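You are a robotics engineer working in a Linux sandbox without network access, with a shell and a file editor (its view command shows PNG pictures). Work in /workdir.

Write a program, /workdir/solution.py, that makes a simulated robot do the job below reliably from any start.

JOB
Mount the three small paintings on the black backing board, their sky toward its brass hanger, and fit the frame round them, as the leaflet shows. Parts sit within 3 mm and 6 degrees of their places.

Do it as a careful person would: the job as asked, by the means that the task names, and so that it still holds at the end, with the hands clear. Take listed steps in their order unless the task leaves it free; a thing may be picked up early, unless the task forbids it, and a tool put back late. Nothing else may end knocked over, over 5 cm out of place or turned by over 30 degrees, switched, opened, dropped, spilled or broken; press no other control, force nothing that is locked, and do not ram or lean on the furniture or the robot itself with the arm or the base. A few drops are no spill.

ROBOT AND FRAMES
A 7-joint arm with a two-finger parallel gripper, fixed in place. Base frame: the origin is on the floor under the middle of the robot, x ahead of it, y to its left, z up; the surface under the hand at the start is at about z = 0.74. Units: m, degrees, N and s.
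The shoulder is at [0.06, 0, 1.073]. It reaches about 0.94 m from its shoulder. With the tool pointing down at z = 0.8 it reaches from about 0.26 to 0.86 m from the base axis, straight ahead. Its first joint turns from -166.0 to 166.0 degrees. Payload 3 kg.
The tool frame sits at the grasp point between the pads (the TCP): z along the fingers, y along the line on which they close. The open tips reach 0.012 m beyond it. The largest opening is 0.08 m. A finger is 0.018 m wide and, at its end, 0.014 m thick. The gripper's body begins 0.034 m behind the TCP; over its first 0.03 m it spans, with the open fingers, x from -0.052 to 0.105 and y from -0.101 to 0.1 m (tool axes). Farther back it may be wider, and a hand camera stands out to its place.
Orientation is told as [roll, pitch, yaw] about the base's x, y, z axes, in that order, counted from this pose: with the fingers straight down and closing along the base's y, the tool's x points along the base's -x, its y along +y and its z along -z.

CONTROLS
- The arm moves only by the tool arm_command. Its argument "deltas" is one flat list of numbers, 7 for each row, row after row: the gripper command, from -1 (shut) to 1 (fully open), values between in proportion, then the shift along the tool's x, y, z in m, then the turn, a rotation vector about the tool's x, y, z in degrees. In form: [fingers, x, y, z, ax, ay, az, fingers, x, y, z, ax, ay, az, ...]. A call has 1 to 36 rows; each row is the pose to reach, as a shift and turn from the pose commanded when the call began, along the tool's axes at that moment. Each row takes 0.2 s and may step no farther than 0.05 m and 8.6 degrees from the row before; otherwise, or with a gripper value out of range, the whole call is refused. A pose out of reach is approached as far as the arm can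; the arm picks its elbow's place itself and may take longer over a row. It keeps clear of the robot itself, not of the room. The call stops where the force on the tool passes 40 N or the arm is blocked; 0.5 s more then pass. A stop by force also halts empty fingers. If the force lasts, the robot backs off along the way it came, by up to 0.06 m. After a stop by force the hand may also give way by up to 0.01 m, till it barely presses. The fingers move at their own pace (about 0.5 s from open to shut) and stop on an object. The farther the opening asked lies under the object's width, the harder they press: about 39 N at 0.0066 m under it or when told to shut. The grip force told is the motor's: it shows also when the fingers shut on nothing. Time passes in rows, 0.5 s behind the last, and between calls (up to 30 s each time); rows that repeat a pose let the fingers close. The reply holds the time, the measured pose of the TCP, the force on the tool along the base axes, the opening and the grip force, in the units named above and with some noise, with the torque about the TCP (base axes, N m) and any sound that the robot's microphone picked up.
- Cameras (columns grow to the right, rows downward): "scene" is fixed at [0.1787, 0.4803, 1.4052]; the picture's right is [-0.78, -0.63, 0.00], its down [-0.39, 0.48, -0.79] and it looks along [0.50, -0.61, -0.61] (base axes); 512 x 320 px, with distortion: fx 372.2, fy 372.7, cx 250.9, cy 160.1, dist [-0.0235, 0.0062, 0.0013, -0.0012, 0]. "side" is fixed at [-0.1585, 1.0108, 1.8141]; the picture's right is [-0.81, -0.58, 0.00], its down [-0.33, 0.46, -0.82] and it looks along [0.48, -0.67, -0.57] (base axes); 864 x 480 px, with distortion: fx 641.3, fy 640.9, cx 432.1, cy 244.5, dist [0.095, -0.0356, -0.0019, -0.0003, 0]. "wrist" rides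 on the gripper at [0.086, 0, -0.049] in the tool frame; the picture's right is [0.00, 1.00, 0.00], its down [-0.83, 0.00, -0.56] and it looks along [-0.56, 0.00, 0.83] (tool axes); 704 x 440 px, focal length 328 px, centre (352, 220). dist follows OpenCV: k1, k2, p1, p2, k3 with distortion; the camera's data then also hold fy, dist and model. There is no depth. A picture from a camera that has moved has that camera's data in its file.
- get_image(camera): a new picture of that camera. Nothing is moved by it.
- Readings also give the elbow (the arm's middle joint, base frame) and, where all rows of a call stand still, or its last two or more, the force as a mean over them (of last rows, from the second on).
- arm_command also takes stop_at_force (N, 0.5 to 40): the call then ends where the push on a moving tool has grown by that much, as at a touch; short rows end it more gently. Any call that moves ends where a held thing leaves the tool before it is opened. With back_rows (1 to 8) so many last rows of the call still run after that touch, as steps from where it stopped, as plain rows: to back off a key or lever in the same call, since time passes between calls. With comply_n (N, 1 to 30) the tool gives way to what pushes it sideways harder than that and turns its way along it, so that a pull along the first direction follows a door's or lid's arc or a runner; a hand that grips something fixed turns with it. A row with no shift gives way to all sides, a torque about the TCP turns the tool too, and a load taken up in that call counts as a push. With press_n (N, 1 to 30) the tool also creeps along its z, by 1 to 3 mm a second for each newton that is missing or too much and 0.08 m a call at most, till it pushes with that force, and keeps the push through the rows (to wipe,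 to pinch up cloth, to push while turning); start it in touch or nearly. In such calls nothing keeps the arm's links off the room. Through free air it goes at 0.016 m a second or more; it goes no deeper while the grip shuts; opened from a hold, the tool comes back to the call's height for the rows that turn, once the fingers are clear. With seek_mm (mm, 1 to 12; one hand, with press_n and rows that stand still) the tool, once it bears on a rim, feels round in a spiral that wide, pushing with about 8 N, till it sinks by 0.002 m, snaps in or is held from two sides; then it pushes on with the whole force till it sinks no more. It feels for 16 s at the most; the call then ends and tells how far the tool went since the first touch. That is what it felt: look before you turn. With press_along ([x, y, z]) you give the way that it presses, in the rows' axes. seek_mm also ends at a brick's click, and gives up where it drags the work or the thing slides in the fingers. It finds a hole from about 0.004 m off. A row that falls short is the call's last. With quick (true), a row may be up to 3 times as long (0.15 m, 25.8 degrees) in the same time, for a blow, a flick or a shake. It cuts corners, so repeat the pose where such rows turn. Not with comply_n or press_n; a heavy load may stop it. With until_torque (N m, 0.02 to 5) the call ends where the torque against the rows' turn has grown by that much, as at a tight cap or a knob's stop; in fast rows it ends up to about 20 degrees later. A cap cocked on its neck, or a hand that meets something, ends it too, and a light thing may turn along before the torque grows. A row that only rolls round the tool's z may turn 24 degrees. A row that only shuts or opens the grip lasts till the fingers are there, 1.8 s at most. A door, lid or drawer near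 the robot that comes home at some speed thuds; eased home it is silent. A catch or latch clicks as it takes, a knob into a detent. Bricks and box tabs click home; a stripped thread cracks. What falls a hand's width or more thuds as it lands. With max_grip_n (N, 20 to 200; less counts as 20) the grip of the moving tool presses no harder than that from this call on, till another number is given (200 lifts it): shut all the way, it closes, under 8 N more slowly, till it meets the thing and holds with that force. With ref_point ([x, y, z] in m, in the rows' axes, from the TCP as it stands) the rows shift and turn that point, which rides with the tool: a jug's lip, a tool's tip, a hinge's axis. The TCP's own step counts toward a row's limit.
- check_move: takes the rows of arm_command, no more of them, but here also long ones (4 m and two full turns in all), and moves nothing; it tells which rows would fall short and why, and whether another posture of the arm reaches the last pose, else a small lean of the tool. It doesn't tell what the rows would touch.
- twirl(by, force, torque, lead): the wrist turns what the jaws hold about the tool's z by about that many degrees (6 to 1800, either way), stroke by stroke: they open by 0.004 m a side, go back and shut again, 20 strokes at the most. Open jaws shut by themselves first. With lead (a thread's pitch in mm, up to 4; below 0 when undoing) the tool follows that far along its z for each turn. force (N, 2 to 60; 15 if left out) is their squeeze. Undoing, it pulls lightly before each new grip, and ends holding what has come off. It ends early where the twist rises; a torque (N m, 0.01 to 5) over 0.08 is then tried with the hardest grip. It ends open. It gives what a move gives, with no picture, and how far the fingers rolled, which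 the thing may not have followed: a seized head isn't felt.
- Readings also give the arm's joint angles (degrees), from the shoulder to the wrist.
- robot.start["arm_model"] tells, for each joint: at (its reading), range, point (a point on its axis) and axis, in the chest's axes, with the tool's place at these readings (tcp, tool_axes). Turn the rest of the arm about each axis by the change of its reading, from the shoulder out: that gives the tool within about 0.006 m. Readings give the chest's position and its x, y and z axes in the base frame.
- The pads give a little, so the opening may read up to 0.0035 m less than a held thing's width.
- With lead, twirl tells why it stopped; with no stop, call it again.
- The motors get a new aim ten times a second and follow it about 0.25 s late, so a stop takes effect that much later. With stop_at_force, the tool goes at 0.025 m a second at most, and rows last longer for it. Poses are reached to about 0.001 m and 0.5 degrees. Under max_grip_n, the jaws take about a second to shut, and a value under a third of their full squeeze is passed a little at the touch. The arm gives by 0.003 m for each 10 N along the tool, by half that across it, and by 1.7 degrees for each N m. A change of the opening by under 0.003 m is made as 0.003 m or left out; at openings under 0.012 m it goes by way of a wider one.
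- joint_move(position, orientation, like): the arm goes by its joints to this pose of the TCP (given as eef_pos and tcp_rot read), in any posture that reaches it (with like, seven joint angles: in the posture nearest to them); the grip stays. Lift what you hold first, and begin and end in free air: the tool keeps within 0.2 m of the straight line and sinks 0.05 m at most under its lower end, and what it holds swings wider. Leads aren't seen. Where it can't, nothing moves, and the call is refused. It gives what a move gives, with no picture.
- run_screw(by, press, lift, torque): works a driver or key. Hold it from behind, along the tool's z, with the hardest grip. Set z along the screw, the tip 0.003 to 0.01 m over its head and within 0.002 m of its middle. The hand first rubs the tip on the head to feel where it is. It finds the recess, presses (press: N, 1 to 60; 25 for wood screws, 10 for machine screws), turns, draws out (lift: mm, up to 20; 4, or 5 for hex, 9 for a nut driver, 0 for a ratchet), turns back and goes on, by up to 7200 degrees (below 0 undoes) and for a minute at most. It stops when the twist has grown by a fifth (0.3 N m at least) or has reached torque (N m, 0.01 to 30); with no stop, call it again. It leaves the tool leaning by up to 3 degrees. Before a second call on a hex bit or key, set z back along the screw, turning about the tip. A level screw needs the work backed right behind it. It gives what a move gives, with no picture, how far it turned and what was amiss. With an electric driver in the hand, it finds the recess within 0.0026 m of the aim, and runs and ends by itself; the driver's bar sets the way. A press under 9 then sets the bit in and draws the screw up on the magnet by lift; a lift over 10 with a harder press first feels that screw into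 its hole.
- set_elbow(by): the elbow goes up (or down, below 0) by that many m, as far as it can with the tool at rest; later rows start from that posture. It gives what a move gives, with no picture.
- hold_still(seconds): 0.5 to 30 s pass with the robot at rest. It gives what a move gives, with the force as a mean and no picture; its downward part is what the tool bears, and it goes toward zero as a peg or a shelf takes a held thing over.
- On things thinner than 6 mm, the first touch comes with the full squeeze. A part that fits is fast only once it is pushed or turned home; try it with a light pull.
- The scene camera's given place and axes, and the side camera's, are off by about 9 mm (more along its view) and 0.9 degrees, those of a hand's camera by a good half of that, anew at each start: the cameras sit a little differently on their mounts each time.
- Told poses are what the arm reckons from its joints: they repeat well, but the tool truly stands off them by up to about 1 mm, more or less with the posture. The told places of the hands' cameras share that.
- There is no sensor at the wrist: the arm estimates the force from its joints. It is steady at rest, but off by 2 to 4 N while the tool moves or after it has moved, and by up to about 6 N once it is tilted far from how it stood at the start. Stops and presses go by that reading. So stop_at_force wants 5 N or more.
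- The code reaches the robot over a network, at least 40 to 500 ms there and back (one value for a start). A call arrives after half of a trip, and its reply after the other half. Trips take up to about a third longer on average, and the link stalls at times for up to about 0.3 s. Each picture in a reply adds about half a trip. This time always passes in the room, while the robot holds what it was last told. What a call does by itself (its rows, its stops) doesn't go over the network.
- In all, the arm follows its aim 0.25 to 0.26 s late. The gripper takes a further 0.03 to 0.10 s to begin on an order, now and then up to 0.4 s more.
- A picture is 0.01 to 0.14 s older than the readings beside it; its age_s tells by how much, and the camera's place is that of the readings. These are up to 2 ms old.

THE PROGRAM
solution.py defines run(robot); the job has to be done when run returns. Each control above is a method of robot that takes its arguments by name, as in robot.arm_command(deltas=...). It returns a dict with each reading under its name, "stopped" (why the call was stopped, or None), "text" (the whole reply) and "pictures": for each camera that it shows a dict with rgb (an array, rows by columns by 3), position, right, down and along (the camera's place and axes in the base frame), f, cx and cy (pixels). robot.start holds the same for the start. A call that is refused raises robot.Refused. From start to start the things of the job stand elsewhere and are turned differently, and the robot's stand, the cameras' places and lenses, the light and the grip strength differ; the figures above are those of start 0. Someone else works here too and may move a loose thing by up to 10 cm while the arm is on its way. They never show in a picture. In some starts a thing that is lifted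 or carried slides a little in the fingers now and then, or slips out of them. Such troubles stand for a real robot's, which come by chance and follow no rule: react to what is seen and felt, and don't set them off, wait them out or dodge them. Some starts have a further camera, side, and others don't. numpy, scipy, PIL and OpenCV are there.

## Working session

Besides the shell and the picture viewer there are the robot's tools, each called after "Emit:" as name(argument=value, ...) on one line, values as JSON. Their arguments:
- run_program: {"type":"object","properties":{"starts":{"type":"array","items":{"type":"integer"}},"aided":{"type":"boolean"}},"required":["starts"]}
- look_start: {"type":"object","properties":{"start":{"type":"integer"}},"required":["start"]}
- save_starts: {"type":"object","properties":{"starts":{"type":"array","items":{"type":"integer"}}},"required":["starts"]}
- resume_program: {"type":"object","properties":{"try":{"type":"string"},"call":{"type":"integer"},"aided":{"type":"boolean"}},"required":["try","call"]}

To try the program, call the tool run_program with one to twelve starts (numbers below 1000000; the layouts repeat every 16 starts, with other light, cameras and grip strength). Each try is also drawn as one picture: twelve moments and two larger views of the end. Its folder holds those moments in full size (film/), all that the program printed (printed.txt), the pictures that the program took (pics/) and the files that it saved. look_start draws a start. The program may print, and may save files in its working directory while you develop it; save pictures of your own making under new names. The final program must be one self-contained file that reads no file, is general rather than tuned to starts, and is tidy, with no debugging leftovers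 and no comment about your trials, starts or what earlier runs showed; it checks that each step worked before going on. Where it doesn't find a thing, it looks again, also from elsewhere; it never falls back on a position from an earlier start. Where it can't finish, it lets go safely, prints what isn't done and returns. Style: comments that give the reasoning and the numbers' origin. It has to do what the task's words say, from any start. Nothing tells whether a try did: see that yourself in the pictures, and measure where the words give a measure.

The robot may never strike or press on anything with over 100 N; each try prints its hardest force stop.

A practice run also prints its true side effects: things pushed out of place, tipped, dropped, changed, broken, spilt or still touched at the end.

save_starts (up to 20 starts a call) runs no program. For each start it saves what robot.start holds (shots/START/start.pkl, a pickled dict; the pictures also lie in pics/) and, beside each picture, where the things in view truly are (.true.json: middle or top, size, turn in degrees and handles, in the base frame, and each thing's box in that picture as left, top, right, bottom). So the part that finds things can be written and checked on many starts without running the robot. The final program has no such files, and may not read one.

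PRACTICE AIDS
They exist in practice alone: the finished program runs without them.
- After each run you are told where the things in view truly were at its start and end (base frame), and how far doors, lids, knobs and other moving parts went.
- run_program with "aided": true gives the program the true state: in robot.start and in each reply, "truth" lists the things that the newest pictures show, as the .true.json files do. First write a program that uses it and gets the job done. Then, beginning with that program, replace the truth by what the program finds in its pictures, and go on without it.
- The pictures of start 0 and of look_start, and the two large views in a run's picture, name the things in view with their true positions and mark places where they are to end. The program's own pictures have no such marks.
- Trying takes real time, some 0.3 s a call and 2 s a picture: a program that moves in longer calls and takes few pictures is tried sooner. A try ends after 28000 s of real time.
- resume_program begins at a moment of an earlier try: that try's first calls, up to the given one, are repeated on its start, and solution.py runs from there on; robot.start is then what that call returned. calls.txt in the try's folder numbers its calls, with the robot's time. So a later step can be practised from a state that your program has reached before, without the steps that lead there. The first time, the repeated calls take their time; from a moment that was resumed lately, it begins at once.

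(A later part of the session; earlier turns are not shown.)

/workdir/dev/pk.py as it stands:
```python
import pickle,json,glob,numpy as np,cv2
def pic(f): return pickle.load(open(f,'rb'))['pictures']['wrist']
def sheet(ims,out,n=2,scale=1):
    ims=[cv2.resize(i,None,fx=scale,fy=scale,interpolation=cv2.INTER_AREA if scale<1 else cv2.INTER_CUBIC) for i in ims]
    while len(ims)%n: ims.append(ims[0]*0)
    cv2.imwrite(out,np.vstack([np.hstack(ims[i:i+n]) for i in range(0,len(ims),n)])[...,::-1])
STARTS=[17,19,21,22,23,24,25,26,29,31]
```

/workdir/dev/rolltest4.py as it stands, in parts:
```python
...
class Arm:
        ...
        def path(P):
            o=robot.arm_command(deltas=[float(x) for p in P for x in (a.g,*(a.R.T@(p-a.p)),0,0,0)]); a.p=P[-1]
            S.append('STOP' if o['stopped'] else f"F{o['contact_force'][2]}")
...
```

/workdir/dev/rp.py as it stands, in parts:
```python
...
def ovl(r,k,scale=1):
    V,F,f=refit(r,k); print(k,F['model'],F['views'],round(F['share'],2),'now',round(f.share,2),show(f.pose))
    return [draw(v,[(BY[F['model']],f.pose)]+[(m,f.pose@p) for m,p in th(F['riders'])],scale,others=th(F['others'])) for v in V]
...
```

```bash
cd /workdir && sed -n 1,330p src/d_job.py
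```

```text
# --------------------------------------------------------------------------- the job

WORK_AREA = (0.25, 0.98, -0.75, 0.75)  # all that the arm can reach of the table
CLEAR = TABLE + 0.05  # nothing on the table but the leaflet stands higher than 37 mm
LEAD_IN = 22 * MM  # room for a finger between a tray and a moulding that is laid beside it
TROUBLES = 20  # so many setbacks are put up with before the job is given up

# A way to take a part: the tool's pose in the part's frame as the jaws close, the part's pose in
# the tool's frame once they have squared it, and the opening to come down with.
Grasp = collections.namedtuple("Grasp", "cost tool hold gap")


def grasps(model, pose):
    """All the ways to take a part across its width as it rests, with what speaks against each."""
    _, foot, width, height = stance_of(model, pose)
    reach = model.length / 2 - (19 if model in PAINTINGS else 30) * MM  # off corners and mitres
    alongs = np.linspace(-reach, reach, 9 if model is LONG else 5)
    # How far the fingertips go below the top. A seated moulding stands only 10 mm above the
    # paintings, so the deeper grasps on it serve just to move it to a better place.
    depths = (12, 9, 6.5) if model in PAINTINGS else (8.5, 12, 16)
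    # The jaws square a part that is some 20 degrees askew. That lets the hand stay more upright
    # over a leaning part, and get at a small one for which the wrist can't turn far enough.
    askews = [(0, 0)] + [(0, 18), (0, -18)] * (model is not LONG)
    if abs(roll_of(pose @ foot)) > 8:
        askews.append((-roll_of(pose @ foot) / 2, 0))
    for along, flip, lean, depth, play, (roll, yaw) in itertools.product(
            alongs, (0, 180), (0, -8, 8, -16, 16, -25, 25, 35, 45), depths, (6, 3), askews):
        if abs(lean) > 16 and depth < 10:
            continue  # only a corner of each pad would hold
        tip = FINGERTIP * np.cos(np.radians(lean)) + 9 * MM * np.sin(np.radians(abs(lean)))
        middle = foot @ shift(along, 0, height / 2)
        hand = flat(0, 0, height / 2 - depth * MM + tip, flip) @ turn("y", lean) @ DOWN
        tool = middle @ turn("xz", (roll, yaw)) @ hand
        cost = (abs(lean) / 15 + abs(along) / model.length * 3 + (play < 6) * 0.5
                + abs(depth - depths[0]) / 4 * (model in PAINTINGS) + abs(roll_of(pose @ tool @ DOWN)) / 8
                + abs(roll) / 15 + abs(yaw) / 7)
        gap = width + 2 * play * MM + 24 * MM * np.radians(abs(roll) + abs(yaw))
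        yield Grasp(cost, tool, inv(middle @ hand), gap)


def seen_free(views, points, masks):
    """For each point, whether some picture shows free ground behind it."""
    return np.max([sample(mask * view.open, view.pixels(points))
                   for view, mask in zip(views, masks)], axis=0) > 0.5


def drawn_up(tool, height):
    """The tool's pose moved upward, but in the plane of the pads, so that they touch nothing."""
    upward = UP - tool[2, 1] * tool[:3, 1]
    return shift(*(upward * height / upward[2])) @ tool


class Job:
    def __init__(self, robot):
        self.arm = Arm(robot)
        self.board = None  # the board's pose
        self.leaflet = None  # the leaflet's pose
        self.seated = set()  # the steps whose parts have been seen in their places
        self.loose = []  # (model, pose) of the parts that lie about
        self.wide = []  # the latest wide views
        self.hold = None  # the pose of the held part in the tool's frame
        self.stance = None  # how the held part rested when it was taken
        self.failed = []  # tool poses at which a grasp has failed

    # ---- what is where

    def riders(self):
        return [STEPS[step] for step in sorted(self.seated)]

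    def assembly(self):
        return [(BOARD, self.board)] + [(model, self.board @ at) for model, at in self.riders()]

    def meets_assembly(self, points):
        """Which points lie in the board, its pegs or a seated part, or within 1 mm of the board."""
        local = carry(inv(self.board), points)
        return occupied(local, self.riders()) | np.any(
            [solid.holds(local, 1.5 * MM) for solid in BOARD.solids], axis=0)

    def held(self, view):
        return [(self.arm.load, view.tool @ self.hold)] if self.arm.load else []

    def clear_of_leaflet(self, tool):
        points = np.r_[BODY, finger_corners(0.08, 1), finger_corners(0.08, -1)]
        if self.arm.load:
            points = np.r_[points, carry(self.hold, self.arm.load.corners)]
        return self.leaflet is None or not LEAFLET.holds(
            carry(inv(self.leaflet @ LEAFLET_AXES) @ tool, points), 12 * MM).any()

    def route(self, goal):
        """Stops on the way through free air; none if there is no way.

        Where the leaflet or the arm's reach forbids the straight way, the tool turns nearer to
        the robot.
        """
        start = self.arm.tool
        backs = sorted(itertools.product((0, 0.06, 0.12, 0.18, 0.24), repeat=2), key=sum)
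        for first, last in backs:
            stops = [drawn_back(start, first)] * bool(first) + [drawn_back(goal, last)] * bool(last)
            stops.append(goal)
            if all(self.clear_of_leaflet(pose) and reachable(pose, 0.3)
                   for a, b in zip([start] + stops, stops)
                   for pose in between(a, b, np.linspace(0.1, 1, 16))):
                return stops
        return []

    def can_go(self, above, goal):
        stops = self.route(above)
        return bool(stops) and self.arm.can_go(*stops, goal)

    def go(self, goal):
        stops = self.route(goal)
        if not stops:
            raise Trouble("there is no free way for the hand")
        for stop in stops:
            self.arm.move(stop)

    def look_at(self, target, distance, down, turn_by=0):
        """A picture of the target; from nearer the robot, or less steep, if the arm needs that."""
        outward = turn("z", azimuth(target))[:3, 0]
        choices = itertools.product(np.arange(-0.1, 0.21, 0.02), range(0, down - 35, 8))
        for back, flatter in sorted(choices, key=lambda c: abs(c[0]) + c[1] / 400):
            tool = aim(target - back * outward, distance, azimuth(target) + turn_by, down - flatter)
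            if reachable(tool) and self.clear_of_leaflet(tool) and tool[2, 3] > CLEAR + 0.03:
                self.go(tool)
                break
        return self.arm.look()

    def look_twice(self, target, distance, apart_by):
        """Two views, apart both along and across the line of sight: each edge gets its height."""
        across = turn("z", azimuth(target))[:3, 1] * apart_by / 2
        return [self.look_at(target - across, distance, 52),
                self.look_at(target + across, distance, 84)]

    def find_board(self, views):
        """Search the whole table for the board, with whatever sits on it by now."""
        pattern = [mark for mark in BOARD.pattern
                   if not occupied(np.array([*mark[:2], 17]) * MM, self.riders(), 6 * MM)]
        for model, at in self.riders():
            pattern += [(*np.round(carry(at, np.array(mark[:3]) * MM) / MM)[:2], mark[2] + 9,
                         *mark[3:]) for mark in model.pattern if mark[4] > 0]
        (score, guess), = search(views, pattern, WORK_AREA, TABLE)
        # The height is left free, as the camera may not be calibrated yet.
        found = fit(views, BOARD, guess, lying(guess, 20, 5, 0.5, 10), (), 12 * MM, self.riders())
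        if score > 0.7 and found.share > 0.6:
            self.board = flat(*found.pose[:2, 3], TABLE, yaw_of(found.pose))
            return True
        return False

    def seek_board(self):
        for x, y in ((0.64, 0), (0.62, -0.3), (0.62, 0.3), (0.48, 0)):
            self.go(aim((x, y, TABLE), 0.55, 0, 72))
            picture = self.arm.picture()
            if self.arm.camera.table is None:
                self.arm.camera.balance(picture)
            view = View(self.arm.camera, picture, self.arm.gap)
            if self.find_board([view]):
                return view
        raise Trouble("the backing board was not found")

    def track_board(self, views, hidden=(), radius=5 * MM):
        """Refit the board near its last pose; tells whether it was still there.

        Mouldings sit on their pegs within 0.4 mm and count as part of the board. Paintings have
        1.2 mm of play, so they only hide it.
        """
        guess = flat(*self.board[:2, 3], TABLE, yaw_of(self.board))
        paintings = [part for part in self.assembly() if part[0] in PAINTINGS]
        found = fit(views, BOARD, guess, lying(guess, 3, 0.05, 0.01, 1), [*hidden, *paintings],
                    radius, [part for part in self.riders() if part[0] not in PAINTINGS])
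        if found.share > 0.6:
            self.board = found.pose
        return found.share > 0.6

    def find_leaflet(self, views):
        x, y = self.board[:2, 3]
        (score, pose), = search(views, LEAFLET_PATTERN, (x, x + 0.35, y - 0.25, y + 0.25), TABLE,
                                turn_step=2)
        if score > 0.5:
            self.leaflet = pose

    def calibrate(self):
        """Find how the camera really sits: seen from all round, the board must stay put.

        Views on one circle can't tell a turn of the camera from a turn of the board, so the far
        view is used as well, and the near ones aim beside the board's middle.
        """
        camera = self.arm.camera
        views = [self.seek_board()]
        self.find_leaflet(views)
        views += [self.look_at(self.board[:3, 3] + (0, side, 0), 0.25, down, by) for by, down, side
                  in ((-90, 56, -0.04), (180, 66, 0.04), (90, 56, -0.04), (0, 75, 0.04))]
        pose = self.board
        for radius in (20 * MM, 4 * MM):
            pose = fit(views, BOARD, pose, lying(pose, 20, 0.02, 0.01, 5), (), radius,
                       calibrate=True).pose
        if min(fit([view], BOARD, pose, slack(0.01, 0.01), (), MM).share for view in views) < 0.5:
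            camera.error = np.eye(4)
            raise Trouble("the board moved while the camera was calibrated")
        self.board, camera.calibrated = pose, True

    def look_round(self):
        """A wide view to either side of the board, where the trays stand."""
        x, y = self.board[:2, 3]
        self.wide = [self.look_at((x + 0.01, y + side, TABLE), 0.5, 72) for side in (-0.27, 0.27)]
        self.find_leaflet(self.wide)

    def survey(self, wanted):
        """Find the loose parts; if the wanted one doesn't show, look closer, patch by patch."""
        x, y = self.board[:2, 3]
        self.look_round()
        self.loose = []
        for model in (*PAINTINGS, LONG, SHORT):
            self.loose += [(model, found.pose) for found in
                           find_parts(self.wide, model, WORK_AREA, self.assembly() + self.loose)]
        patches = [(x, y)] + [(px, y + dy) for dy in (-0.2, -0.45, 0.2, 0.45) for px in (0.45, 0.72)]
        for px, py in patches:
            if any(model is wanted for model, _ in self.loose):
                return
            views = [self.look_at((px, py + side, TABLE), 0.3, down)
                     for side, down in ((-0.05, 60), (0.05, 76))]
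            area = (px - 0.2, px + 0.2, py - 0.2, py + 0.2)
            for floor in TRAY_TOP + np.array([0, 14, 28]) * MM:  # it may lie on other parts
                fits = find_parts(views, wanted, area, self.assembly() + self.loose, floor, 3 * MM)
                self.loose += [(wanted, found.pose) for found in fits]
        if not any(model is wanted for model, _ in self.loose):
            raise Trouble(f"no loose {wanted.name} was found")

    def inspect(self, step):
        """Measure which parts sit in their places, up to and including this step."""
        steps = self.seated | set(range(step + 1))
        for apart_by in (0.12, -0.12, 0.16):
            views = self.look_twice(self.board[:3, 3] + 0.015 * UP, 0.25, apart_by)
            expected = [(STEPS[i][0], self.board @ STEPS[i][1]) for i in steps - self.seated]
            if not self.track_board(views, expected, 10 * MM):
                self.seek_board()
                continue
            sitting = {i for i in steps if self.sits(i, views, steps)}
            if sitting >= self.seated or apart_by > 0.12:  # a seated part gets a second look
                self.seated = sitting
                return
        raise Trouble("the board could not be measured")

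    def sits(self, step, views, steps):
        model, seat = STEPS[step]
        others = [(BOARD, self.board)] + [(STEPS[i][0], self.board @ STEPS[i][1])
                                          for i in steps - {step}]
        found = fit(views, model, self.board @ seat, slack(3, 3), others, 3 * MM)
        error = inv(self.board @ seat) @ found.pose
        # The job allows 3 mm and 6 degrees. Down on its block or pegs, a part is within 1.2 mm
        # and 3 degrees; if it isn't down, one end at least stands 7 mm too high.
        raised = (carry(error, model.corners) - model.corners)[:, 2].max()
        return (found.share > 0.55 and raised < 3 * MM and np.hypot(*error[:2, 3]) < 2.7 * MM
                and abs(yaw_of(error)) < 5 and is_it(views, model, found.pose, others))

    # ---- taking a part

    def can_mount(self, step, hold):
        """Whether the hand, holding the part so, has the reach and room to seat it."""
        model, seat = STEPS[step]
        tool = self.board @ seat @ inv(hold)
        ends = carry(hold, model.corners)[:, 0]
        # One end has to be in the picture, which stops 88 mm from the TCP, to fix it lengthwise.
        # And the pads, 9 mm to either side of the TCP, have to lie wholly on the part.
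        if not (9 * MM < ends.max() < 88 * MM and ends.min() < -9 * MM):
            return False
        hand = np.r_[finger_points(model.width + 8 * MM), BODY]
        early = shift(z=1.5 * MM) @ tool  # it may be let go that much above its seat
        return (reachable(tool) and tilt_of(tool @ DOWN) < 20
                and not self.meets_assembly(carry(early, hand)).any())

    def choose_grasp(self, model, pose, views, suits):
        """The best grasp of the part at `pose`; one whose hold `suits` what follows, if any."""
        # Wood and paint mark what is in the way, except where the exact shape is known.
        exact = [carry(at, thing.corners) for thing, at in [(model, pose)] + self.assembly()]
        ground = [np.max([1 - np.maximum(view.cue("wood"), view.cue("paint"))]
                         + [view.outline(corners, 1) for corners in exact], 0) for view in views]
        table = [view.cue("table") for view in views]

        def drawbacks(grasp):
            tool = pose @ grasp.tool
            if not (reachable(tool) and reachable(drawn_up(tool, 0.05))
                    and self.clear_of_leaflet(tool)):
                return np.inf
            points = carry(tool, np.r_[finger_points(grasp.gap), finger_points(grasp.gap + 3 * MM),
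                                       BODY])
            height = points[:, 2] - 1.5 * MM  # the arm and the pictures may be that far off
            if (height.min() < TABLE
                    or (~seen_free(views, points, table) & (height < TRAY_TOP)).any()):
                return np.inf
            low = points[height < max(CLEAR - 13 * MM, height.min() + 0.01)]
            blocked = (~seen_free(views, low, ground) | self.meets_assembly(low)).sum()
            cost = min(0.5 * blocked, 10) + 0.02 * blocked + abs(wrist_turn(tool) - 45) / 300
            cost += 3 * sum(np.less(apart(tool, other), (8 * MM, 12)).all() for other in self.failed)
            if not suits(grasp.hold):  # it will only be carried elsewhere: the deeper the better
                cost += 4 + 100 * (inv(stance_of(model, pose).foot) @ grasp.tool)[2, 3]
            return cost

        # Best first: a grasp's drawbacks are worked out only when it comes to the top.
        queue = [(grasp.cost, i, grasp, False) for i, grasp in enumerate(grasps(model, pose))]
        heapq.heapify(queue)
        refusals = 0
        while queue[0][0] < np.inf and refusals < 25:
            cost, i, grasp, judged = queue[0]
            tool = pose @ grasp.tool
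            if judged and self.can_go(drawn_up(tool, 0.05), tool):
                return grasp._replace(cost=cost)
            refusals += judged
            heapq.heapreplace(queue, (np.inf if judged else cost + drawbacks(grasp), i, grasp, True))
        raise Trouble(f"the {model.name} is out of reach")

    def examine(self, model, pose):
        """Two close views from either side of a loose part; it may have been moved meanwhile."""
        for _ in range(3):
            middle = model.middle(pose)
            views = self.look_twice(middle, 0.3 if model is LONG else 0.22, 0.1)
            x, y = middle[:2]
            fits = find_parts(views, model, (x - 0.13, x + 0.13, y - 0.13, y + 0.13),
                              self.assembly() + [part for part in self.loose if part[0] is not model],
                              max(carry(pose, model.corners)[:, 2].min(), TRAY_TOP), 3 * MM)
            if not fits:
                break
            moved, pose = min(((apart(found.pose, pose)[0], found.pose) for found in fits),
                              key=lambda pair: pair[0])
            if moved < 0.04:
                return pose, views
        raise Trouble(f"the {model.name} is not where it was")

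    def take(self, model, pose, views, suits):
        """Grip the part and lift it clear."""
        arm, stance = self.arm, stance_of(model, pose)
```

```bash
cd /workdir && sed -n 331,640p src/d_job.py; cat src/z_debug.py; cat dev/lg.sh dev/rp.py dev/ed.py dev/build.sh; ls runs
```

```text
        grasp = self.choose_grasp(model, pose, views, suits)
        self.failed.append(pose @ grasp.tool)  # until it has worked
        self.go(drawn_up(pose @ grasp.tool, 0.05))
        view = arm.look()
        others = self.assembly() + self.loose
        if fit([view], model, pose, slack(0.5, 0.5), others, 2 * MM).share < 0.6:
            raise Trouble(f"the {model.name} has been moved")
        tool = fit(views + [view], model, pose, slack(3, 3), others, 2 * MM).pose @ grasp.tool
        arm.open_to(grasp.gap)
        arm.move(drawn_up(tool, 0.022))
        if arm.feel(tool, step=3 * MM) and apart(arm.tool, tool)[0] > 2.5 * MM:
            raise Trouble(f"the fingers met something beside the {model.name}")
        arm.open_to(0)
        if abs(arm.gap - stance.width + 0.7 * MM) > 2 * MM:  # the pads give by 0.7 mm
            raise Trouble(f"the grip on the {model.name} reads {arm.gap / MM:.0f} mm")
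        self.failed.pop()
        arm.load, self.hold, self.stance = model, grasp.hold, stance
        self.lift()
        self.measure_hold(arm.look())

    def lift(self):
        """Straight up, until the part and the hand are above all that lies about."""
        points = np.r_[carry(self.hold, self.arm.load.corners), BODY]
        self.arm.rise(max(CLEAR - carry(self.arm.tool, points)[:, 2].min(), 2 * MM))

    def measure_hold(self, view):
        """See how the part sits in the fingers; it can only slide and swing between the pads."""
        model, closing = self.arm.load, self.hold[1, :3] ** 2
        spread = slack(5 - 4 * closing, 1 + 5 * closing)
        best = fit([view], model, view.tool @ self.hold, spread, self.assembly(), 3 * MM)
        if best.share < 0.8:
            guesses = [view.tool @ shift(x * MM, 0, z * MM) @ turn("y", swing) @ self.hold
                       for x in (0, -8, 8, -16, 16) for z in (0, 4) for swing in (0, -8, 8, -18, 18)]
            fits = [fit([view], model, guess, spread, self.assembly(), 5 * MM) for guess in guesses]
            # By hits, not share alone: a pose with its end out of the picture has little to miss.
            rival = max(fits, key=lambda found: found.hits * found.share)
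            if rival.hits * rival.share > 1.15 * best.hits * best.share:
                best = rival
        if best.share < 0.5:
            raise Trouble(f"the {model.name} can't be made out in the fingers")
        self.hold = inv(view.tool) @ best.pose

    # ---- putting it down

    def lay_down(self, place):
        """Set the held part down as it rested before, with the middle of its foot at `place`."""
        arm = self.arm
        self.go(shift(z=CLEAR - place[2, 3]) @ place @ inv(self.hold @ self.stance.foot))
        self.measure_hold(arm.look())
        arm.move(shift(z=0.02) @ place @ inv(self.hold @ self.stance.foot))
        self.let_go()
        return place @ inv(self.stance.foot)

    def can_lay(self, place, held_foot):
        tool = place @ inv(held_foot)
        return reachable(tool) and reachable(shift(z=0.05) @ tool) and self.clear_of_leaflet(tool)

    def set_aside(self):
        """Lay the held part on free, level ground from where it is easy to take."""
        model, arm, held_foot = self.arm.load, self.arm, self.hold @ self.stance.foot
        x, y = model.length / 2 + 0.02, self.stance.width / 2 + 0.03  # with room for the fingers
        footprint = grid(np.linspace(-x, x, 15), np.linspace(-y, y, 7), (0,))
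        grounds = [(TABLE, [view.cue("table") for view in self.wide]),
                   (TRAY_TOP, [view.cue("tray") for view in self.wide])]
        choices = []
        for x, y, yaw, (floor, masks) in itertools.product(
                np.arange(0.4, 0.71, 0.03), np.arange(-0.51, 0.52, 0.03), range(0, 360, 30), grounds):
            place = flat(x, y, floor, yaw)
            if np.hypot(x, y) < 0.72 and self.can_lay(place, held_foot):
                hand = carry(place @ inv(held_foot), BODY)
                points = np.r_[carry(place, footprint), hand[hand[:, 2] < CLEAR - 12 * MM]]
                distance, angle = way_length(arm.tool, place @ inv(held_foot))
                awkward = abs((yaw - azimuth((x, y)) + 45) % 180 - 90) / 400
                choices.append((distance + angle / 600 + awkward
                                + 0.05 * (~seen_free(self.wide, points, masks)).sum(), place))
        for _, place in sorted(choices, key=lambda choice: choice[0])[:12]:
            if self.can_go(shift(z=0.05) @ place @ inv(held_foot), place @ inv(held_foot)):
                return self.lay_down(place)
        raise Trouble(f"there is no room to lay the {model.name} down")

    def let_go(self):
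        """Lower the held part until it rests on whatever is below, and open."""
        arm = self.arm
        low = carry(arm.tool @ self.hold, arm.load.corners)[:, 2].min()
        if low > CLEAR + 0.01:
            arm.rise(CLEAR - low)
            low = CLEAR
        arm.feel(shift(z=TABLE - 2 * MM - low) @ arm.tool, 6, 2 * MM)
        self.release()

    def release(self):
        self.arm.open_to(self.arm.gap + 8 * MM)
        self.arm.rise(0.05)

    def line_up(self, step, offset):
        """Bring the part to an offset from its seat, measuring it and the board in one picture."""
        arm, seat = self.arm, STEPS[step][1]
        for _ in range(4):
            if not self.can_mount(step, self.hold):
                return False
            self.go(self.board @ seat @ offset @ inv(self.hold))
            view = arm.look()
            self.measure_hold(view)
            if not self.track_board([view], self.held(view)):
                raise Trouble("the board is not where it was")
            distance, angle = apart(view.tool @ self.hold, self.board @ seat @ offset)
            if distance < 2 * MM and angle < 1.5:
                return self.can_mount(step, self.hold)
        return False

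    def mount(self, step):
        """Seat the held part and let go; False if it has to be taken anew for that."""
        model, seat = STEPS[step]
        arm = self.arm
        # A short moulding comes down 4 mm outside its place, clear of the long ones' mitres.
        outside = -4 * MM if model is SHORT else 0
        # The parts drop in from about 1.2 mm off. If one catches, the next try is aimed beside.
        for x, y in ((0, 0), (0, 0), (0, 1), (0, -1), (1, 0), (-1, 0)):
            if not (self.line_up(step, shift(0, outside, CLEAR - TABLE - PLATE_TOP))
                    and self.line_up(step, shift(0, outside, PEG_HEIGHT + 4 * MM))):
                break
            goal = self.board @ seat @ shift(x * MM, y * MM) @ inv(self.hold)
            arm.move(shift(z=PEG_HEIGHT + 2 * MM) @ goal)
            arm.feel(shift(z=-1.5 * MM) @ goal)
            # A part that has caught on a peg or block stands 7 mm high at that end, so at least
            # half of that in its middle. It may have swung in the fingers, so it is measured anew.
            self.measure_hold(arm.look())
            if (arm.tool @ self.hold)[2, 3] < TABLE + PLATE_TOP + 2.5 * MM:
                self.release()
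                return True
            self.lift()
        self.lift()
        return False

    # ---- standing a moulding up

    def free_edges(self, model, pose):
        """Spots on the trays' edges with room to tip the moulding over them, the freest first.

        Each is the tray's pose and, in its frame, a pose at table level with +y toward the tray.
        """
        x, y = model.length / 2 + 0.008, LEAD_IN + 0.034
        outside = np.r_[grid(np.linspace(-x, x, 21), np.linspace(-y, -0.012, 6), (0,)),
                        grid((-0.015, 0, 0.015), (-y - 0.01, -y - 0.02), (0,))]
        inside = np.r_[grid(np.linspace(-x, x, 21), (0.006, 0.014, 0.022), (0.006,)),
                       grid((-0.015, 0, 0.015), np.linspace(0.03, 0.07, 5), (0.006,))]
        own = [view.outline(carry(pose, model.corners), 2) for view in self.wide]
        table = [np.maximum(view.cue("table"), mask) for view, mask in zip(self.wide, own)]
        ground = [np.maximum(view.cue("tray"), mask) for view, mask in zip(self.wide, table)]
        spots = [flat(along, -0.15, 0, 0) for along in np.linspace(-0.08, 0.08, 9)]
        spots += [flat(0.11 * side, along, 0, 90 * side) for side in (-1, 1)
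                  for along in np.linspace(-0.12, 0.08, 11)]
        choices, y = [], self.board[1, 3]
        for y_range in ((y - 0.45, y - 0.15), (y + 0.15, y + 0.45)):
            (score, guess), = search(self.wide, TRAY.pattern, (0.4, 0.9, *y_range), TABLE, cell=6 * MM)
            tray = fit(self.wide, TRAY, guess, lying(guess, 10, 0.05, 0.01, 5), self.loose, 12 * MM)
            for spot in spots if score > 0.6 and tray.share > 0.5 else ():
                blocked = ((~seen_free(self.wide, carry(tray.pose @ spot, outside), table)).sum()
                           + (~seen_free(self.wide, carry(tray.pose @ spot, inside), ground)).sum())
                # A push aimed at the tray's middle doesn't turn it.
                cost = blocked + 10 * abs(inv(spot)[0, 3]) + 2 * apart(tray.pose @ spot, pose)[0]
                if reachable(tray.pose @ spot @ flat(0, 0, 0.03, 0) @ DOWN) or reachable(
                        tray.pose @ spot @ flat(0, 0, 0.03, 180) @ DOWN):
                    choices.append((cost, tray.pose, spot))
        choices.sort(key=lambda choice: choice[0])
        return [choice[1:] for choice in choices if choice[0] < choices[0][0] + 4]

    def stand_up(self, model, pose):
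        """Give a moulding that isn't upright a quarter turn about its length; tells its new pose.

        The hand can't roll far enough for that before its body meets the table, and a push alone
        only slides the moulding. So it is laid beside a tray, holes toward it, and tipped over the
        tray's edge.
        """
        self.look_round()
        edges = self.free_edges(model, pose)
        pose, views = self.examine(model, pose)
        stance = stance_of(model, pose)
        if not stance.quarters:
            return pose
        beside = flat(0, -LEAD_IN - stance.width / 2, 0, 0 if stance.quarters > 0 else 180)

        def in_reach(hold):
            return [(tray, spot) for tray, spot in edges
                    if self.can_lay(tray @ spot @ beside, hold @ stance.foot)]

        self.take(model, pose, views, in_reach)
        if not in_reach(self.hold):
            return self.set_aside()
        tray, spot = in_reach(self.hold)[0]
        pose = self.lay_down(tray @ spot @ beside)
        views = self.look_twice(carry(tray, spot[:3, 3]), 0.3 if model is LONG else 0.22, 0.1)
        part = fit(views, model, pose, lying(pose, 3, 1, 1, 3), self.loose, 5 * MM)
        tray = fit(views, TRAY, tray, lying(tray, 3, 0.05, 0.01, 1),
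                   self.loose + self.assembly() + [(model, part.pose)], 5 * MM)
        if part.share < 0.6 or tray.share < 0.5:
            raise Trouble(f"the {model.name} does not lie beside the tray")
        x, y, _ = carry(inv(tray.pose @ spot), model.middle(part.pose))
        edge = tray.pose @ spot @ shift(x)
        self.tip_over(edge, y - stance.width / 2, stance.width)
        # It now stands on the tray and juts out by the tray's thickness.
        return (edge @ shift(0, stance.height / 2 - 6 * MM, 6 * MM + stance.width / 2) @ turn("x", -90)
                @ flat(0, 0, -stance.height / 2, yaw_of(beside)) @ inv(stance.foot))

    def tip_over(self, edge, back, width):
        """With one pad, slide the moulding up to the tray and roll it over the tray's top edge.

        `back` is the y of its rear face in the edge's frame. The pad goes on an arc round that
        edge and a few millimetres further: the light tray gives way, which keeps the moulding
        gently pinched between the two whatever the errors.
        """
        arm, gap = self.arm, width + 12 * MM
        flip = min((0, 180), key=lambda yaw: abs(wrist_turn(edge @ turn("z", yaw) @ DOWN) - 45))

        def pad_at(y, z):
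            return edge @ flat(0, y + gap / 2, z + FINGERTIP, flip) @ DOWN

        start = pad_at(back - 6 * MM, 10 * MM)  # the other finger passes 4 mm over the tray
        self.go(shift(z=0.04) @ start)
        arm.open_to(gap)
        if arm.feel(start, step=3 * MM):
            raise Trouble("the fingers met something beside the tray")
        arm.feel(pad_at(1.5 * MM - width, 10 * MM), 12, 3 * MM)
        angles = np.radians(np.linspace(12, 106, 20))  # it stands by itself from about 80 degrees
        radii = width + np.linspace(0.3, 1.2, 20) * MM
        ahead = np.interp(angles, (0, 1.2), (1.5 * MM, 4.5 * MM))
        arm.send([pad_at(y, z) for y, z in zip(ahead - radii * np.cos(angles),
                                               6 * MM + radii * np.sin(angles))], stop_at_force=14)
        arm.rise(0.04)

    # ---- the whole

    def do_step(self, step):
        model, seat = STEPS[step]
        if not any(kind is model for kind, _ in self.loose):
            self.survey(model)
        # Of two like mouldings, take the one that lies upright and nearer to this seat.
        index = min((i for i, (kind, _) in enumerate(self.loose) if kind is model), key=lambda i: (
            tilt_of(self.loose[i][1]) > 45, apart(self.loose[i][1], self.board @ seat)[0]))
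        pose = self.loose.pop(index)[1]
        for _ in range(6):
            self.arm.open_to(0.08)
            if self.arm.elbow < 1.2:
                self.arm.raise_elbow()
            pose, views = self.examine(model, pose)
            if stance_of(model, pose).quarters:
                pose = self.stand_up(model, pose)
                continue
            self.take(model, pose, views, lambda hold: self.can_mount(step, hold))
            if self.mount(step):
                break
            pose = self.set_aside()
        self.arm.open_to(0.08)
        self.inspect(step)
        if step not in self.seated:
            raise Trouble(f"the {model.name} does not sit in its place")

    def free_hand(self):
        """After a setback: lay down what is held, open without sweeping anything away, rise."""
        arm = self.arm
        if arm.load:
            try:
                self.lift()
                self.set_aside()
            except Trouble:
                if arm.load:
                    self.let_go()
        elif arm.tool[2, 3] < CLEAR + 0.02:
            arm.open_to(arm.gap + 4 * MM)
            arm.rise(0.05)
        arm.open_to(0.08)

    def open_steps(self):
        return [step for step in range(len(STEPS)) if step not in self.seated]

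    def work(self):
        for troubles in range(TROUBLES):
            try:
                self.free_hand()
                if not self.arm.camera.calibrated:
                    self.calibrate()
                elif self.open_steps():
                    self.loose = []
                    self.inspect(self.open_steps()[0])
                while self.open_steps():
                    self.do_step(self.open_steps()[0])
                return
            except Trouble as trouble:
                print(f"Setback: {trouble}.")


def run(robot):
    job = Job(robot)
    job.work()
    try:
        job.free_hand()
        job.go(aim((0.55, 0, TABLE), 0.4, 0, 56))
    except Trouble as trouble:
        print(f"Could not draw the hand back: {trouble}.")
    for step in job.open_steps():
        print(f"Not done: the {STEPS[step][0].name} is not in its place.")
    if not job.open_steps():
        print("Done: the paintings and the frame sit in their places.")


# ======== DEV ONLY ========
import time as _t, pickle as _pk, traceback as _tb
_print = print
_LOG = open('log.txt', 'w'); _N = [0, 0, 0.0]; _VIEWS = []
def log(*a): _print(f'[{_N[0]} t{_N[2]:.0f}]', *a, file=_LOG, flush=True)
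def print(*a): _print(f'[{_N[0]}]', *a); log('PRINT', *a)
def show(T): return f'({T[0,3]*1e3:.1f},{T[1,3]*1e3:.1f},{T[2,3]*1e3:.1f}) y{yaw_of(T):.1f} t{tilt_of(T):.1f}'
def rel(T): u = untwist(T); return f'{np.round(u[:3]*1e3,1)} {np.round(np.degrees(u[3:]),1)}'
class _Robot:
    def __init__(s, r): s.r = r; s.start = r.start; s.Refused = r.Refused
    def __getattr__(s, n):
        def f(**k):
            o = getattr(s.r, n)(**k); _N[0] += 1; _N[2] = o.get('time_s', _N[2])
            if n == 'arm_command':
                log('  arm', len(k['deltas'])//7, {a: b for a, b in k.items() if a != 'deltas'} or '', o['eef_pos'], o['tcp_rot'], 'F', o['contact_force'], 'gap', o['finger_gap'], o['stopped'] or '', 'elbow z', o['elbow'][2], [l for l in o['text'].split('\n') if 'sound' in l or 'reach' in l] or '')
            elif n == 'set_elbow': log('  elbow', o['elbow'], o['eef_pos'])
            elif n == 'check_move' and 'every row' not in o['text']: log('  check', o['text'][:300].replace('\n', ' '))
            return o
        return f
_vi = View.__init__
def _v(s, camera, picture, gap):
    _vi(s, camera, picture, gap); s.n = _N[0]
    _pk.dump(dict(picture=picture, gap=gap, error=camera.error, table=camera.table, mount=camera.told_mount), open(f'v{s.n:03d}.pkl', 'wb'))
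View.__init__ = _v
_fit = fit; _FITS = []
def fit(views, model, guess, spread, others=(), radius=8*MM, riders=(), calibrate=False):
    f = _fit(views, model, guess, spread, others, radius, riders, calibrate)
    _FITS.append(dict(call=_N[0], views=[v.n for v in views], model=model.name, guess=guess, spread=spread, radius=radius, pose=f.pose, share=f.share, others=[(m.name, p) for m, p in others], riders=[(m.name, p) for m, p in riders]))
    if (radius < 11*MM and not (radius == 5*MM and model is not BOARD)) or model is BOARD: log(f'    fit#{len(_FITS)-1}', model.name[:6], [v.n for v in views], f'{f.share:.2f} {f.hits}', show(f.pose), 'd', rel(inv(guess) @ f.pose))
    return f
def _wrap(name, after=None):
    g = getattr(Job, name)
    def f(s, *a):
        log('>', name, *[x.name if isinstance(x, Model) else x for x in a if isinstance(x, (int, Model))]); r = g(s, *a)
        if after: log('<', name, after(s, r, *a))
        return r
    setattr(Job, name, f)
_wrap('calibrate', lambda s, r: f'cam {rel(s.arm.camera.error)} board {show(s.board)} leaflet {show(s.leaflet)}')
_wrap('survey', lambda s, r, w: '; '.join(m.name[:6] + show(p) for m, p in s.loose))
_wrap('inspect', lambda s, r, st: f'{sorted(s.seated)} board {show(s.board)}')
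_wrap('choose_grasp', lambda s, r, *a: f'cost {r.cost:.1f} {rel(r.tool @ DOWN)} gap {r.gap:.4f}')
_wrap('measure_hold', lambda s, r, v: rel(inv(s.hold) @ DOWN @ (turn('z', 180) if s.hold[0, 0] > 0 else np.eye(4))) + ' part ' + show(v.tool @ s.hold))
_wrap('examine', lambda s, r, *a: show(r[0]) + f' roll {roll_of(r[0]):.0f}')
_wrap('free_edges', lambda s, r, *a: [show(t @ p) for t, p in r[:3]] + [len(r)])
for _n in ('take', 'mount', 'set_aside', 'do_step', 'seek_board', 'stand_up', 'tip_over', 'lay_down'): _wrap(_n)
_run = run
def run(robot):
    t0 = _t.process_time()
    try: _run(_Robot(robot))
    except Exception: print(_tb.format_exc())
    finally: _pk.dump(_FITS, open('fits.pkl', 'wb')); print(f'time {_N[2]:.0f} cpu {_t.process_time()-t0:.0f}')
#!/bin/bash
# lg.sh RUN from to [all]
f=$(ls -d /workdir/runs/$1*|head -1)/log.txt
awk -v a=$2 -v b=$3 '{n=substr($1,2)+0; if(n>=a&&n<=b)print}' $f | grep -v '> measure_hold\|> choose_grasp' | if [ -z "$4" ]; then grep -v '  arm \|fit#'; else cat; fi | sed 's/elbow z [0-9.]*//; s/stop_at_force/sf/' | cut -c1-${W:-170}
"""replay helpers: rp.py RUN fitno... -> /tmp/a.png"""
from lib import *
BY={m.name:m for m in (BOARD,TRAY,*PAINTINGS,LONG,SHORT)}
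def rundir(r): return glob.glob(f'/workdir/runs/{r}*')[0]
def lv(r,n):
    d=pickle.load(open(f'{rundir(r)}/v{n:03d}.pkl','rb')); c=Camera.__new__(Camera); c.error=d['error']; c.table=d['table']; c.told_mount=d['mount']; c.calibrated=True
    v=View(c,d['picture'],d['gap']); v.raw=d['picture']['rgb']; v.n=n; return v
def fits(r): return pickle.load(open(f'{rundir(r)}/fits.pkl','rb'))
def th(l): return [(BY[n],p) for n,p in l]
def refit(r,k):
    F=fits(r)[k]; V=[lv(r,n) for n in F['views']]
    return V,F,fit(V,BY[F['model']],F['guess'],F['spread'],th(F['others']),F['radius'],th(F['riders']))
def ovl(r,k,scale=1):
    V,F,f=refit(r,k); print(k,F['model'],F['views'],round(F['share'],2),'now',round(f.share,2),show(f.pose))
    return [draw(v,[(BY[F['model']],f.pose)]+[(m,f.pose@p) for m,p in th(F['riders'])],scale,others=th(F['others'])) for v in V]
if __name__=='__main__':
    ims=[]
    for a in sys.argv[2:]:
        ims+=[lv(sys.argv[1],int(a[1:])).raw] if a[0]=='v' else ovl(sys.argv[1],int(a))
    sheet(ims,'/tmp/a.png',3 if len(ims)>4 else 2,.9 if len(ims)>4 else 1.2)
def sub(path, old, new, count=1):
    s=open(path).read()
    assert old in s, (path, old[:60])
    open(path,'w').write(s.replace(old,new,count))
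def span(path, a, b, new):
    s=open(path).read(); i=s.index(a); j=s.index(b,i)
    open(path,'w').write(s[:i]+new+s[j:])
A,B,C,D,Z=['/workdir/src/'+n+'.py' for n in ('a_geometry','b_vision','c_arm','d_job','z_debug')]
#!/bin/bash
# build.sh [final]
cd /workdir; if [ "$1" = final ]; then cat src/[a-y]_*.py > solution.py; else cat src/[a-z]_*.py > solution.py; fi; python -m py_compile solution.py && wc -l solution.py
002_start0
003_start0
004_start0
006_start17
006_start19
006_start21
006_start22
006_start23
006_start24
006_start25
006_start26
006_start29
006_start31
007_start31
008_start31
009_start31
010_start31
011_start31
012_start31
013_start31
014_start32
015_start33
015_start34
015_start35
015_start36
016_start33
017_start33
017_start37
017_start38
017_start39
018_start31
019_start31
020_start31
021_start31
022_start31
023_start37
023_start38
023_start47
024_start33
024_start37
024_start39
024_start40
```

```bash
cd /workdir && dev/lg.sh 024_start33 176 212 all; cat dev/lib.py
```

```text
[176 t311]   arm 10  [0.4093, 0.0306, 0.9544] [0.1, -3.9, 5.2] F [-0.7, 1.7, 0.8] gap 0.0799   
[178 t314]   arm 9  [0.5049, 0.143, 0.9761] [0.1, 27.8, 17.5] F [-1.8, 0.3, -0.1] gap 0.0799   
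[179 t314]     fit#242 long m [177, 179] 0.90 192 (493.4,87.6,744.5) y171.9 t0.8 d [ 0.  -0.  -0.1] [ 0.  -0.1  0. ]
[179 t314] < examine (493.4,87.6,744.5) y171.9 t0.8 roll 1
[179 t314] > take long moulding
[180 t314] < choose_grasp cost 0.9 [53.2  0.  29. ] [  0.   0. 180.] gap 0.0320
[181 t318]   arm 10  [0.4412, 0.0965, 0.8237] [-0.7, -0.2, -8.3] F [0.0, 0.2, 0.6] gap 0.0799   
[182 t318]     fit#243 long m [182] 0.94 68 (493.2,86.8,745.0) y171.9 t0.4 d [0.1 0.9 0.5] [-0.4 -0.1  0. ]
[182 t318]     fit#244 long m [177, 179, 182] 0.72 206 (493.0,87.1,746.4) y171.9 t0.4 d [0.4 0.6 1.9] [-0.4 -0.2  0. ]
[183 t319]   arm 2  [0.4413, 0.0965, 0.8238] [-0.7, -0.2, -8.3] F [0.0, 0.3, 0.6] gap 0.032   
[184 t321]   arm 3  [0.4412, 0.0956, 0.7977] [-0.7, -0.1, -8.2] F [0.8, 0.6, 2.7] gap 0.032   
[185 t323]   arm 8 {'sf': 8} [0.4412, 0.0951, 0.7757] [-0.7, -0.1, -8.2] F [0.4, -1.0, 1.1] gap 0.032   
[186 t324]   arm 2  [0.4413, 0.0949, 0.7759] [-0.3, 0.1, -8.2] F [0.8, -1.0, 1.1] gap 0.0194   
[187 t326]   arm 5  [0.4417, 0.0946, 0.8194] [-0.3, 0.2, -8.3] F [0.7, 0.9, -2.1] gap 0.0194   
[188 t326]     fit#245 long m [188] 0.98 42 (493.0,87.5,789.6) y171.2 t0.4 d [ 1.  -0.6 -0.3] [ 0.   0.1 -0.6]
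[188 t326] < measure_hold [52.1  1.2 29.4] [-0.  -0.1  0.6] part (493.0,87.5,789.6) y171.2 t0.4
[188 t326] > mount 4
[189 t332]   arm 25  [0.5505, -0.1944, 0.8193] [-0.1, 0.0, 90.7] F [-1.6, 0.9, -0.5] gap 0.0194   
[190 t332]     fit#246 long m [190] 0.63 32 (550.3,-142.4,784.6) y-89.7 t5.2 d [ 1.5  0.5 -5.6] [ 1.3 -5.   0.2]
[190 t332] < measure_hold [52.8  1.4 27.1] [0.6 1.5 0.2] part (548.8,-141.1,791.0) y-89.5 t1.6
[190 t332]     fit#297 backin [190] 0.86 83 (590.7,-142.8,740.0) y-90.2 t0.0 d [0.5 0.2 0. ] [ 0.  -0.  -0.2]
[191 t334]   arm 3  [0.5508, -0.1965, 0.8169] [-0.4, -1.6, 90.1] F [-0.8, -0.3, -2.1] gap 0.0194   
[192 t334]     fit#298 long m [192] 0.80 37 (550.5,-144.7,784.5) y-90.3 t2.9 d [ 1.8  0.7 -5.4] [ 0.6 -2.9 -0.2]
[192 t334] < measure_hold [52.6  1.2 29.8] [0.  4.5 0.4] part (550.5,-144.7,784.5) y-90.3 t2.9
[192 t334]     fit#299 backin [192] 0.85 89 (591.2,-142.8,740.0) y-90.3 t0.0 d [0.  0.5 0. ] [ 0.  -0.  -0.1]
[193 t336]   arm 3  [0.5509, -0.1955, 0.8199] [-0.1, -4.5, 90.1] F [-1.7, 1.8, -0.5] gap 0.0194   
[194 t336]     fit#300 long m [194] 0.80 37 (550.4,-142.0,790.0) y-90.3 t0.4 d [-0.   0.1 -0. ] [ 0.2  0.  -0. ]
[194 t336] < measure_hold [52.6  1.2 29.9] [-0.2  4.4  0.4] part (550.4,-142.0,790.0) y-90.3 t0.4
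[194 t336]     fit#301 backin [194] 0.80 66 (591.1,-142.8,740.0) y-90.3 t0.0 d [-0.  -0.1  0. ] [ 0. -0. -0.]
[195 t338]   arm 4  [0.5509, -0.1965, 0.7916] [0.1, -4.4, 90.1] F [0.3, 1.2, 0.2] gap 0.0194   
[196 t338]     fit#302 long m [196] 0.83 38 (550.3,-142.7,762.1) y-90.3 t0.3 d [-0.1 -0.   0.2] [-0.   0.1  0. ]
[196 t338] < measure_hold [52.6  1.2 29.8] [-0.2  4.3  0.4] part (550.3,-142.7,762.1) y-90.3 t0.3
[196 t338]     fit#303 backin [196] 0.79 54 (591.5,-142.8,740.0) y-90.6 t0.0 d [0.  0.4 0. ] [ 0.  -0.  -0.3]
[197 t339]   arm 3  [0.5509, -0.1966, 0.7897] [0.1, -4.4, 90.1] F [-0.6, 0.9, -0.1] gap 0.0194   
[198 t341]   arm 9 {'sf': 8} [0.5505, -0.1968, 0.7872] [0.1, -4.5, 90.1] F [-2.0, 0.0, 2.7] gap 0.0194 stopped in row 5: the force on the tool changed by as much as was a
[199 t341]     fit#304 long m [199] 0.81 35 (549.1,-142.1,760.9) y-90.1 t2.3 d [-1.  -0.9  3.2] [-1.4  1.8  0.1]
[199 t341] < measure_hold [52.8  1.3 28.3] [1.2 2.5 0.3] part (549.1,-142.1,760.9) y-90.1 t2.3
[200 t343]   arm 4  [0.5513, -0.1965, 0.8205] [0.1, -4.4, 90.1] F [-0.7, -0.6, -1.5] gap 0.0194   
[201 t344]   arm 3  [0.5514, -0.1956, 0.8189] [-0.9, -2.3, 89.6] F [-0.4, -0.4, -1.3] gap 0.0194   
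[202 t344]     fit#305 long m [202] 0.82 36 (550.8,-142.4,789.7) y-90.6 t1.2 d [ 0.3 -0.3 -0.8] [-0.8 -0.5  0. ]
[202 t344] < measure_hold [52.7  1.2 28.6] [1.9 3.  0.3] part (550.8,-142.4,789.7) y-90.6 t1.2
[202 t344]     fit#306 backin [202] 0.85 76 (591.2,-142.7,740.0) y-90.3 t0.0 d [-0.1 -0.2  0. ] [ 0.  -0.   0.3]
[203 t346]   arm 4  [0.5514, -0.1962, 0.7911] [-1.7, -2.9, 89.7] F [-2.3, 0.6, 0.1] gap 0.0194   
[204 t346]     fit#307 long m [204] 0.71 32 (551.5,-143.5,760.2) y-90.8 t1.5 d [ 0.7  0.8 -2.3] [ 1.1 -1.1 -0.1]
[204 t346] < measure_hold [52.7  1.2 28.5] [2.8 2.7 0.2] part (550.3,-142.6,763.0) y-90.6 t1.0
[204 t346]     fit#358 backin [204] 0.77 64 (591.3,-142.8,740.0) y-90.3 t0.0 d [0.1 0.1 0. ] [ 0.  0. -0.]
[205 t348]   arm 3  [0.5513, -0.1962, 0.7887] [-2.6, -3.1, 89.8] F [-1.2, 0.0, 1.5] gap 0.0194   
[206 t350]   arm 9 {'sf': 8} [0.5513, -0.1961, 0.7884] [-2.5, -3.0, 89.8] F [-2.1, 1.0, 1.3] gap 0.0194 stopped in row 5: the force on the tool changed by as much as was 
[207 t350]     fit#359 long m [207] 0.73 32 (551.2,-142.2,759.6) y-90.4 t0.6 d [ 0.1  0.3 -0.7] [0.5 0.1 0. ]
[207 t350] < measure_hold [60.  -0.2 35.4] [3.9 9.8 1.3] part (552.8,-139.6,746.2) y-91.6 t6.9
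[208 t352]   arm 2  [0.5514, -0.1961, 0.7884] [-2.5, -2.9, 89.8] F [-1.5, 0.4, -0.3] gap 0.0275   
[209 t354]   arm 4  [0.5516, -0.1956, 0.8386] [-2.6, -2.9, 89.9] F [-1.9, 1.1, 0.1] gap 0.0275   
[210 t355]   arm 2  [0.5516, -0.1956, 0.8385] [-2.5, -2.9, 89.9] F [-1.9, 1.1, 0.2] gap 0.0796   
[210 t355] > inspect 4
[211 t360]   arm 23  [0.5144, -0.1756, 0.9091] [-0.3, -4.2, -21.1] F [-0.9, 0.1, 0.2] gap 0.0796   
import sys,glob,pickle,json,time,types,numpy as np,cv2
sys.path.insert(0,'/workdir/dev')
from pk import pic,sheet,STARTS
src=''.join(open(f).read() for f in sorted(glob.glob('/workdir/src/[a-y]_*.py')))
open('/tmp/main.py','w').write(src)
sys.path.insert(0,'/tmp')
import importlib, main as S
from main import *
def newcam(s):
    p=pic(f'/workdir/runs/006_start{s}/first.pkl')
    tool=np.eye(4); al=np.array([-0.5605,0,0.8281]); M=shift(0.086,0,-0.049); M[:3,:3]=np.c_[[0,1,0],np.cross(al,[0,1,0]),al]
    c=Camera(p,pose_of_picture(p)@inv(M)); c.balance(p); return c
def view(c,f,gap=0.08):
    p=pic(f); v=View(c,p,gap); v.raw=p['rgb']; return v
def draw(v,things,scale=2,im=None,dots=True,others=()):
    im=cv2.resize(v.raw,None,fx=scale,fy=scale,interpolation=cv2.INTER_CUBIC) if im is None else im
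    for m,T in things:
        P,px,n,met=find_edges(v,m,T,list(things)+list(others),0.6*MM)
        if not len(P): continue
        uv=v.pixels(carry(T,P)); miss=((uv-px)*n).sum(1)
        for a,k,e in zip(uv,met,miss):
            cv2.circle(im,tuple(int(x) for x in ((a+.5)*scale-.5)*16),20,(0,255,0) if k and abs(e)<1 else (255,0,255),-1,cv2.LINE_AA,4)
    return im
def show(T): return f'({T[0,3]*1e3:.1f},{T[1,3]*1e3:.1f},{T[2,3]*1e3:.1f}) yaw {yaw_of(T):.1f} tilt {tilt_of(T):.1f}'
CAL=pickle.load(open('/workdir/dev/cal.pkl','rb'))
def calcam(s):
    c=newcam(s); c.error=CAL[s]; return c
def truth(s,prefix=('part','cal','survey')):
    d=json.load(open(f'/workdir/runs/006_start{s}/data.json')); out={}
    for t in d['truth']:
        if t['view'].startswith(prefix): out[t['name'],tuple(t['centre'])]=t
    return list(out.values())
MODEL={'light':LIGHTHOUSE,'sunse':SUNSET,'saili':BOAT,'long ':LONG,'short':SHORT}
def true_parts(s):
    return [(MODEL[t['name'][:5]],flat(*t['centre'],t['yaw'])@shift(z=-MODEL[t['name'][:5]].height/2),t['tilt']) for t in truth(s) if t['name'][:5] in MODEL]
```

```bash
cd /workdir && cat > /tmp/o.py <<'E'
import sys; sys.path.insert(0,'/workdir/dev')
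from rp import *
r='024_start33'
ims=[ovl(r,k,2)[0] for k in (245,246,300,302)]
sheet(ims,'/tmp/a.png',2,.65)
E
python /tmp/o.py
```

```text
245 long moulding [188] 0.98 now 0.98 (493.0,87.5,789.6) yaw 171.2 tilt 0.4
246 long moulding [190] 0.63 now 0.63 (550.3,-142.4,784.6) yaw -89.7 tilt 5.2
300 long moulding [194] 0.8 now 0.8 (550.4,-142.0,790.0) yaw -90.3 tilt 0.4
302 long moulding [196] 0.83 now 0.83 (550.3,-142.7,762.1) yaw -90.3 tilt 0.3
```

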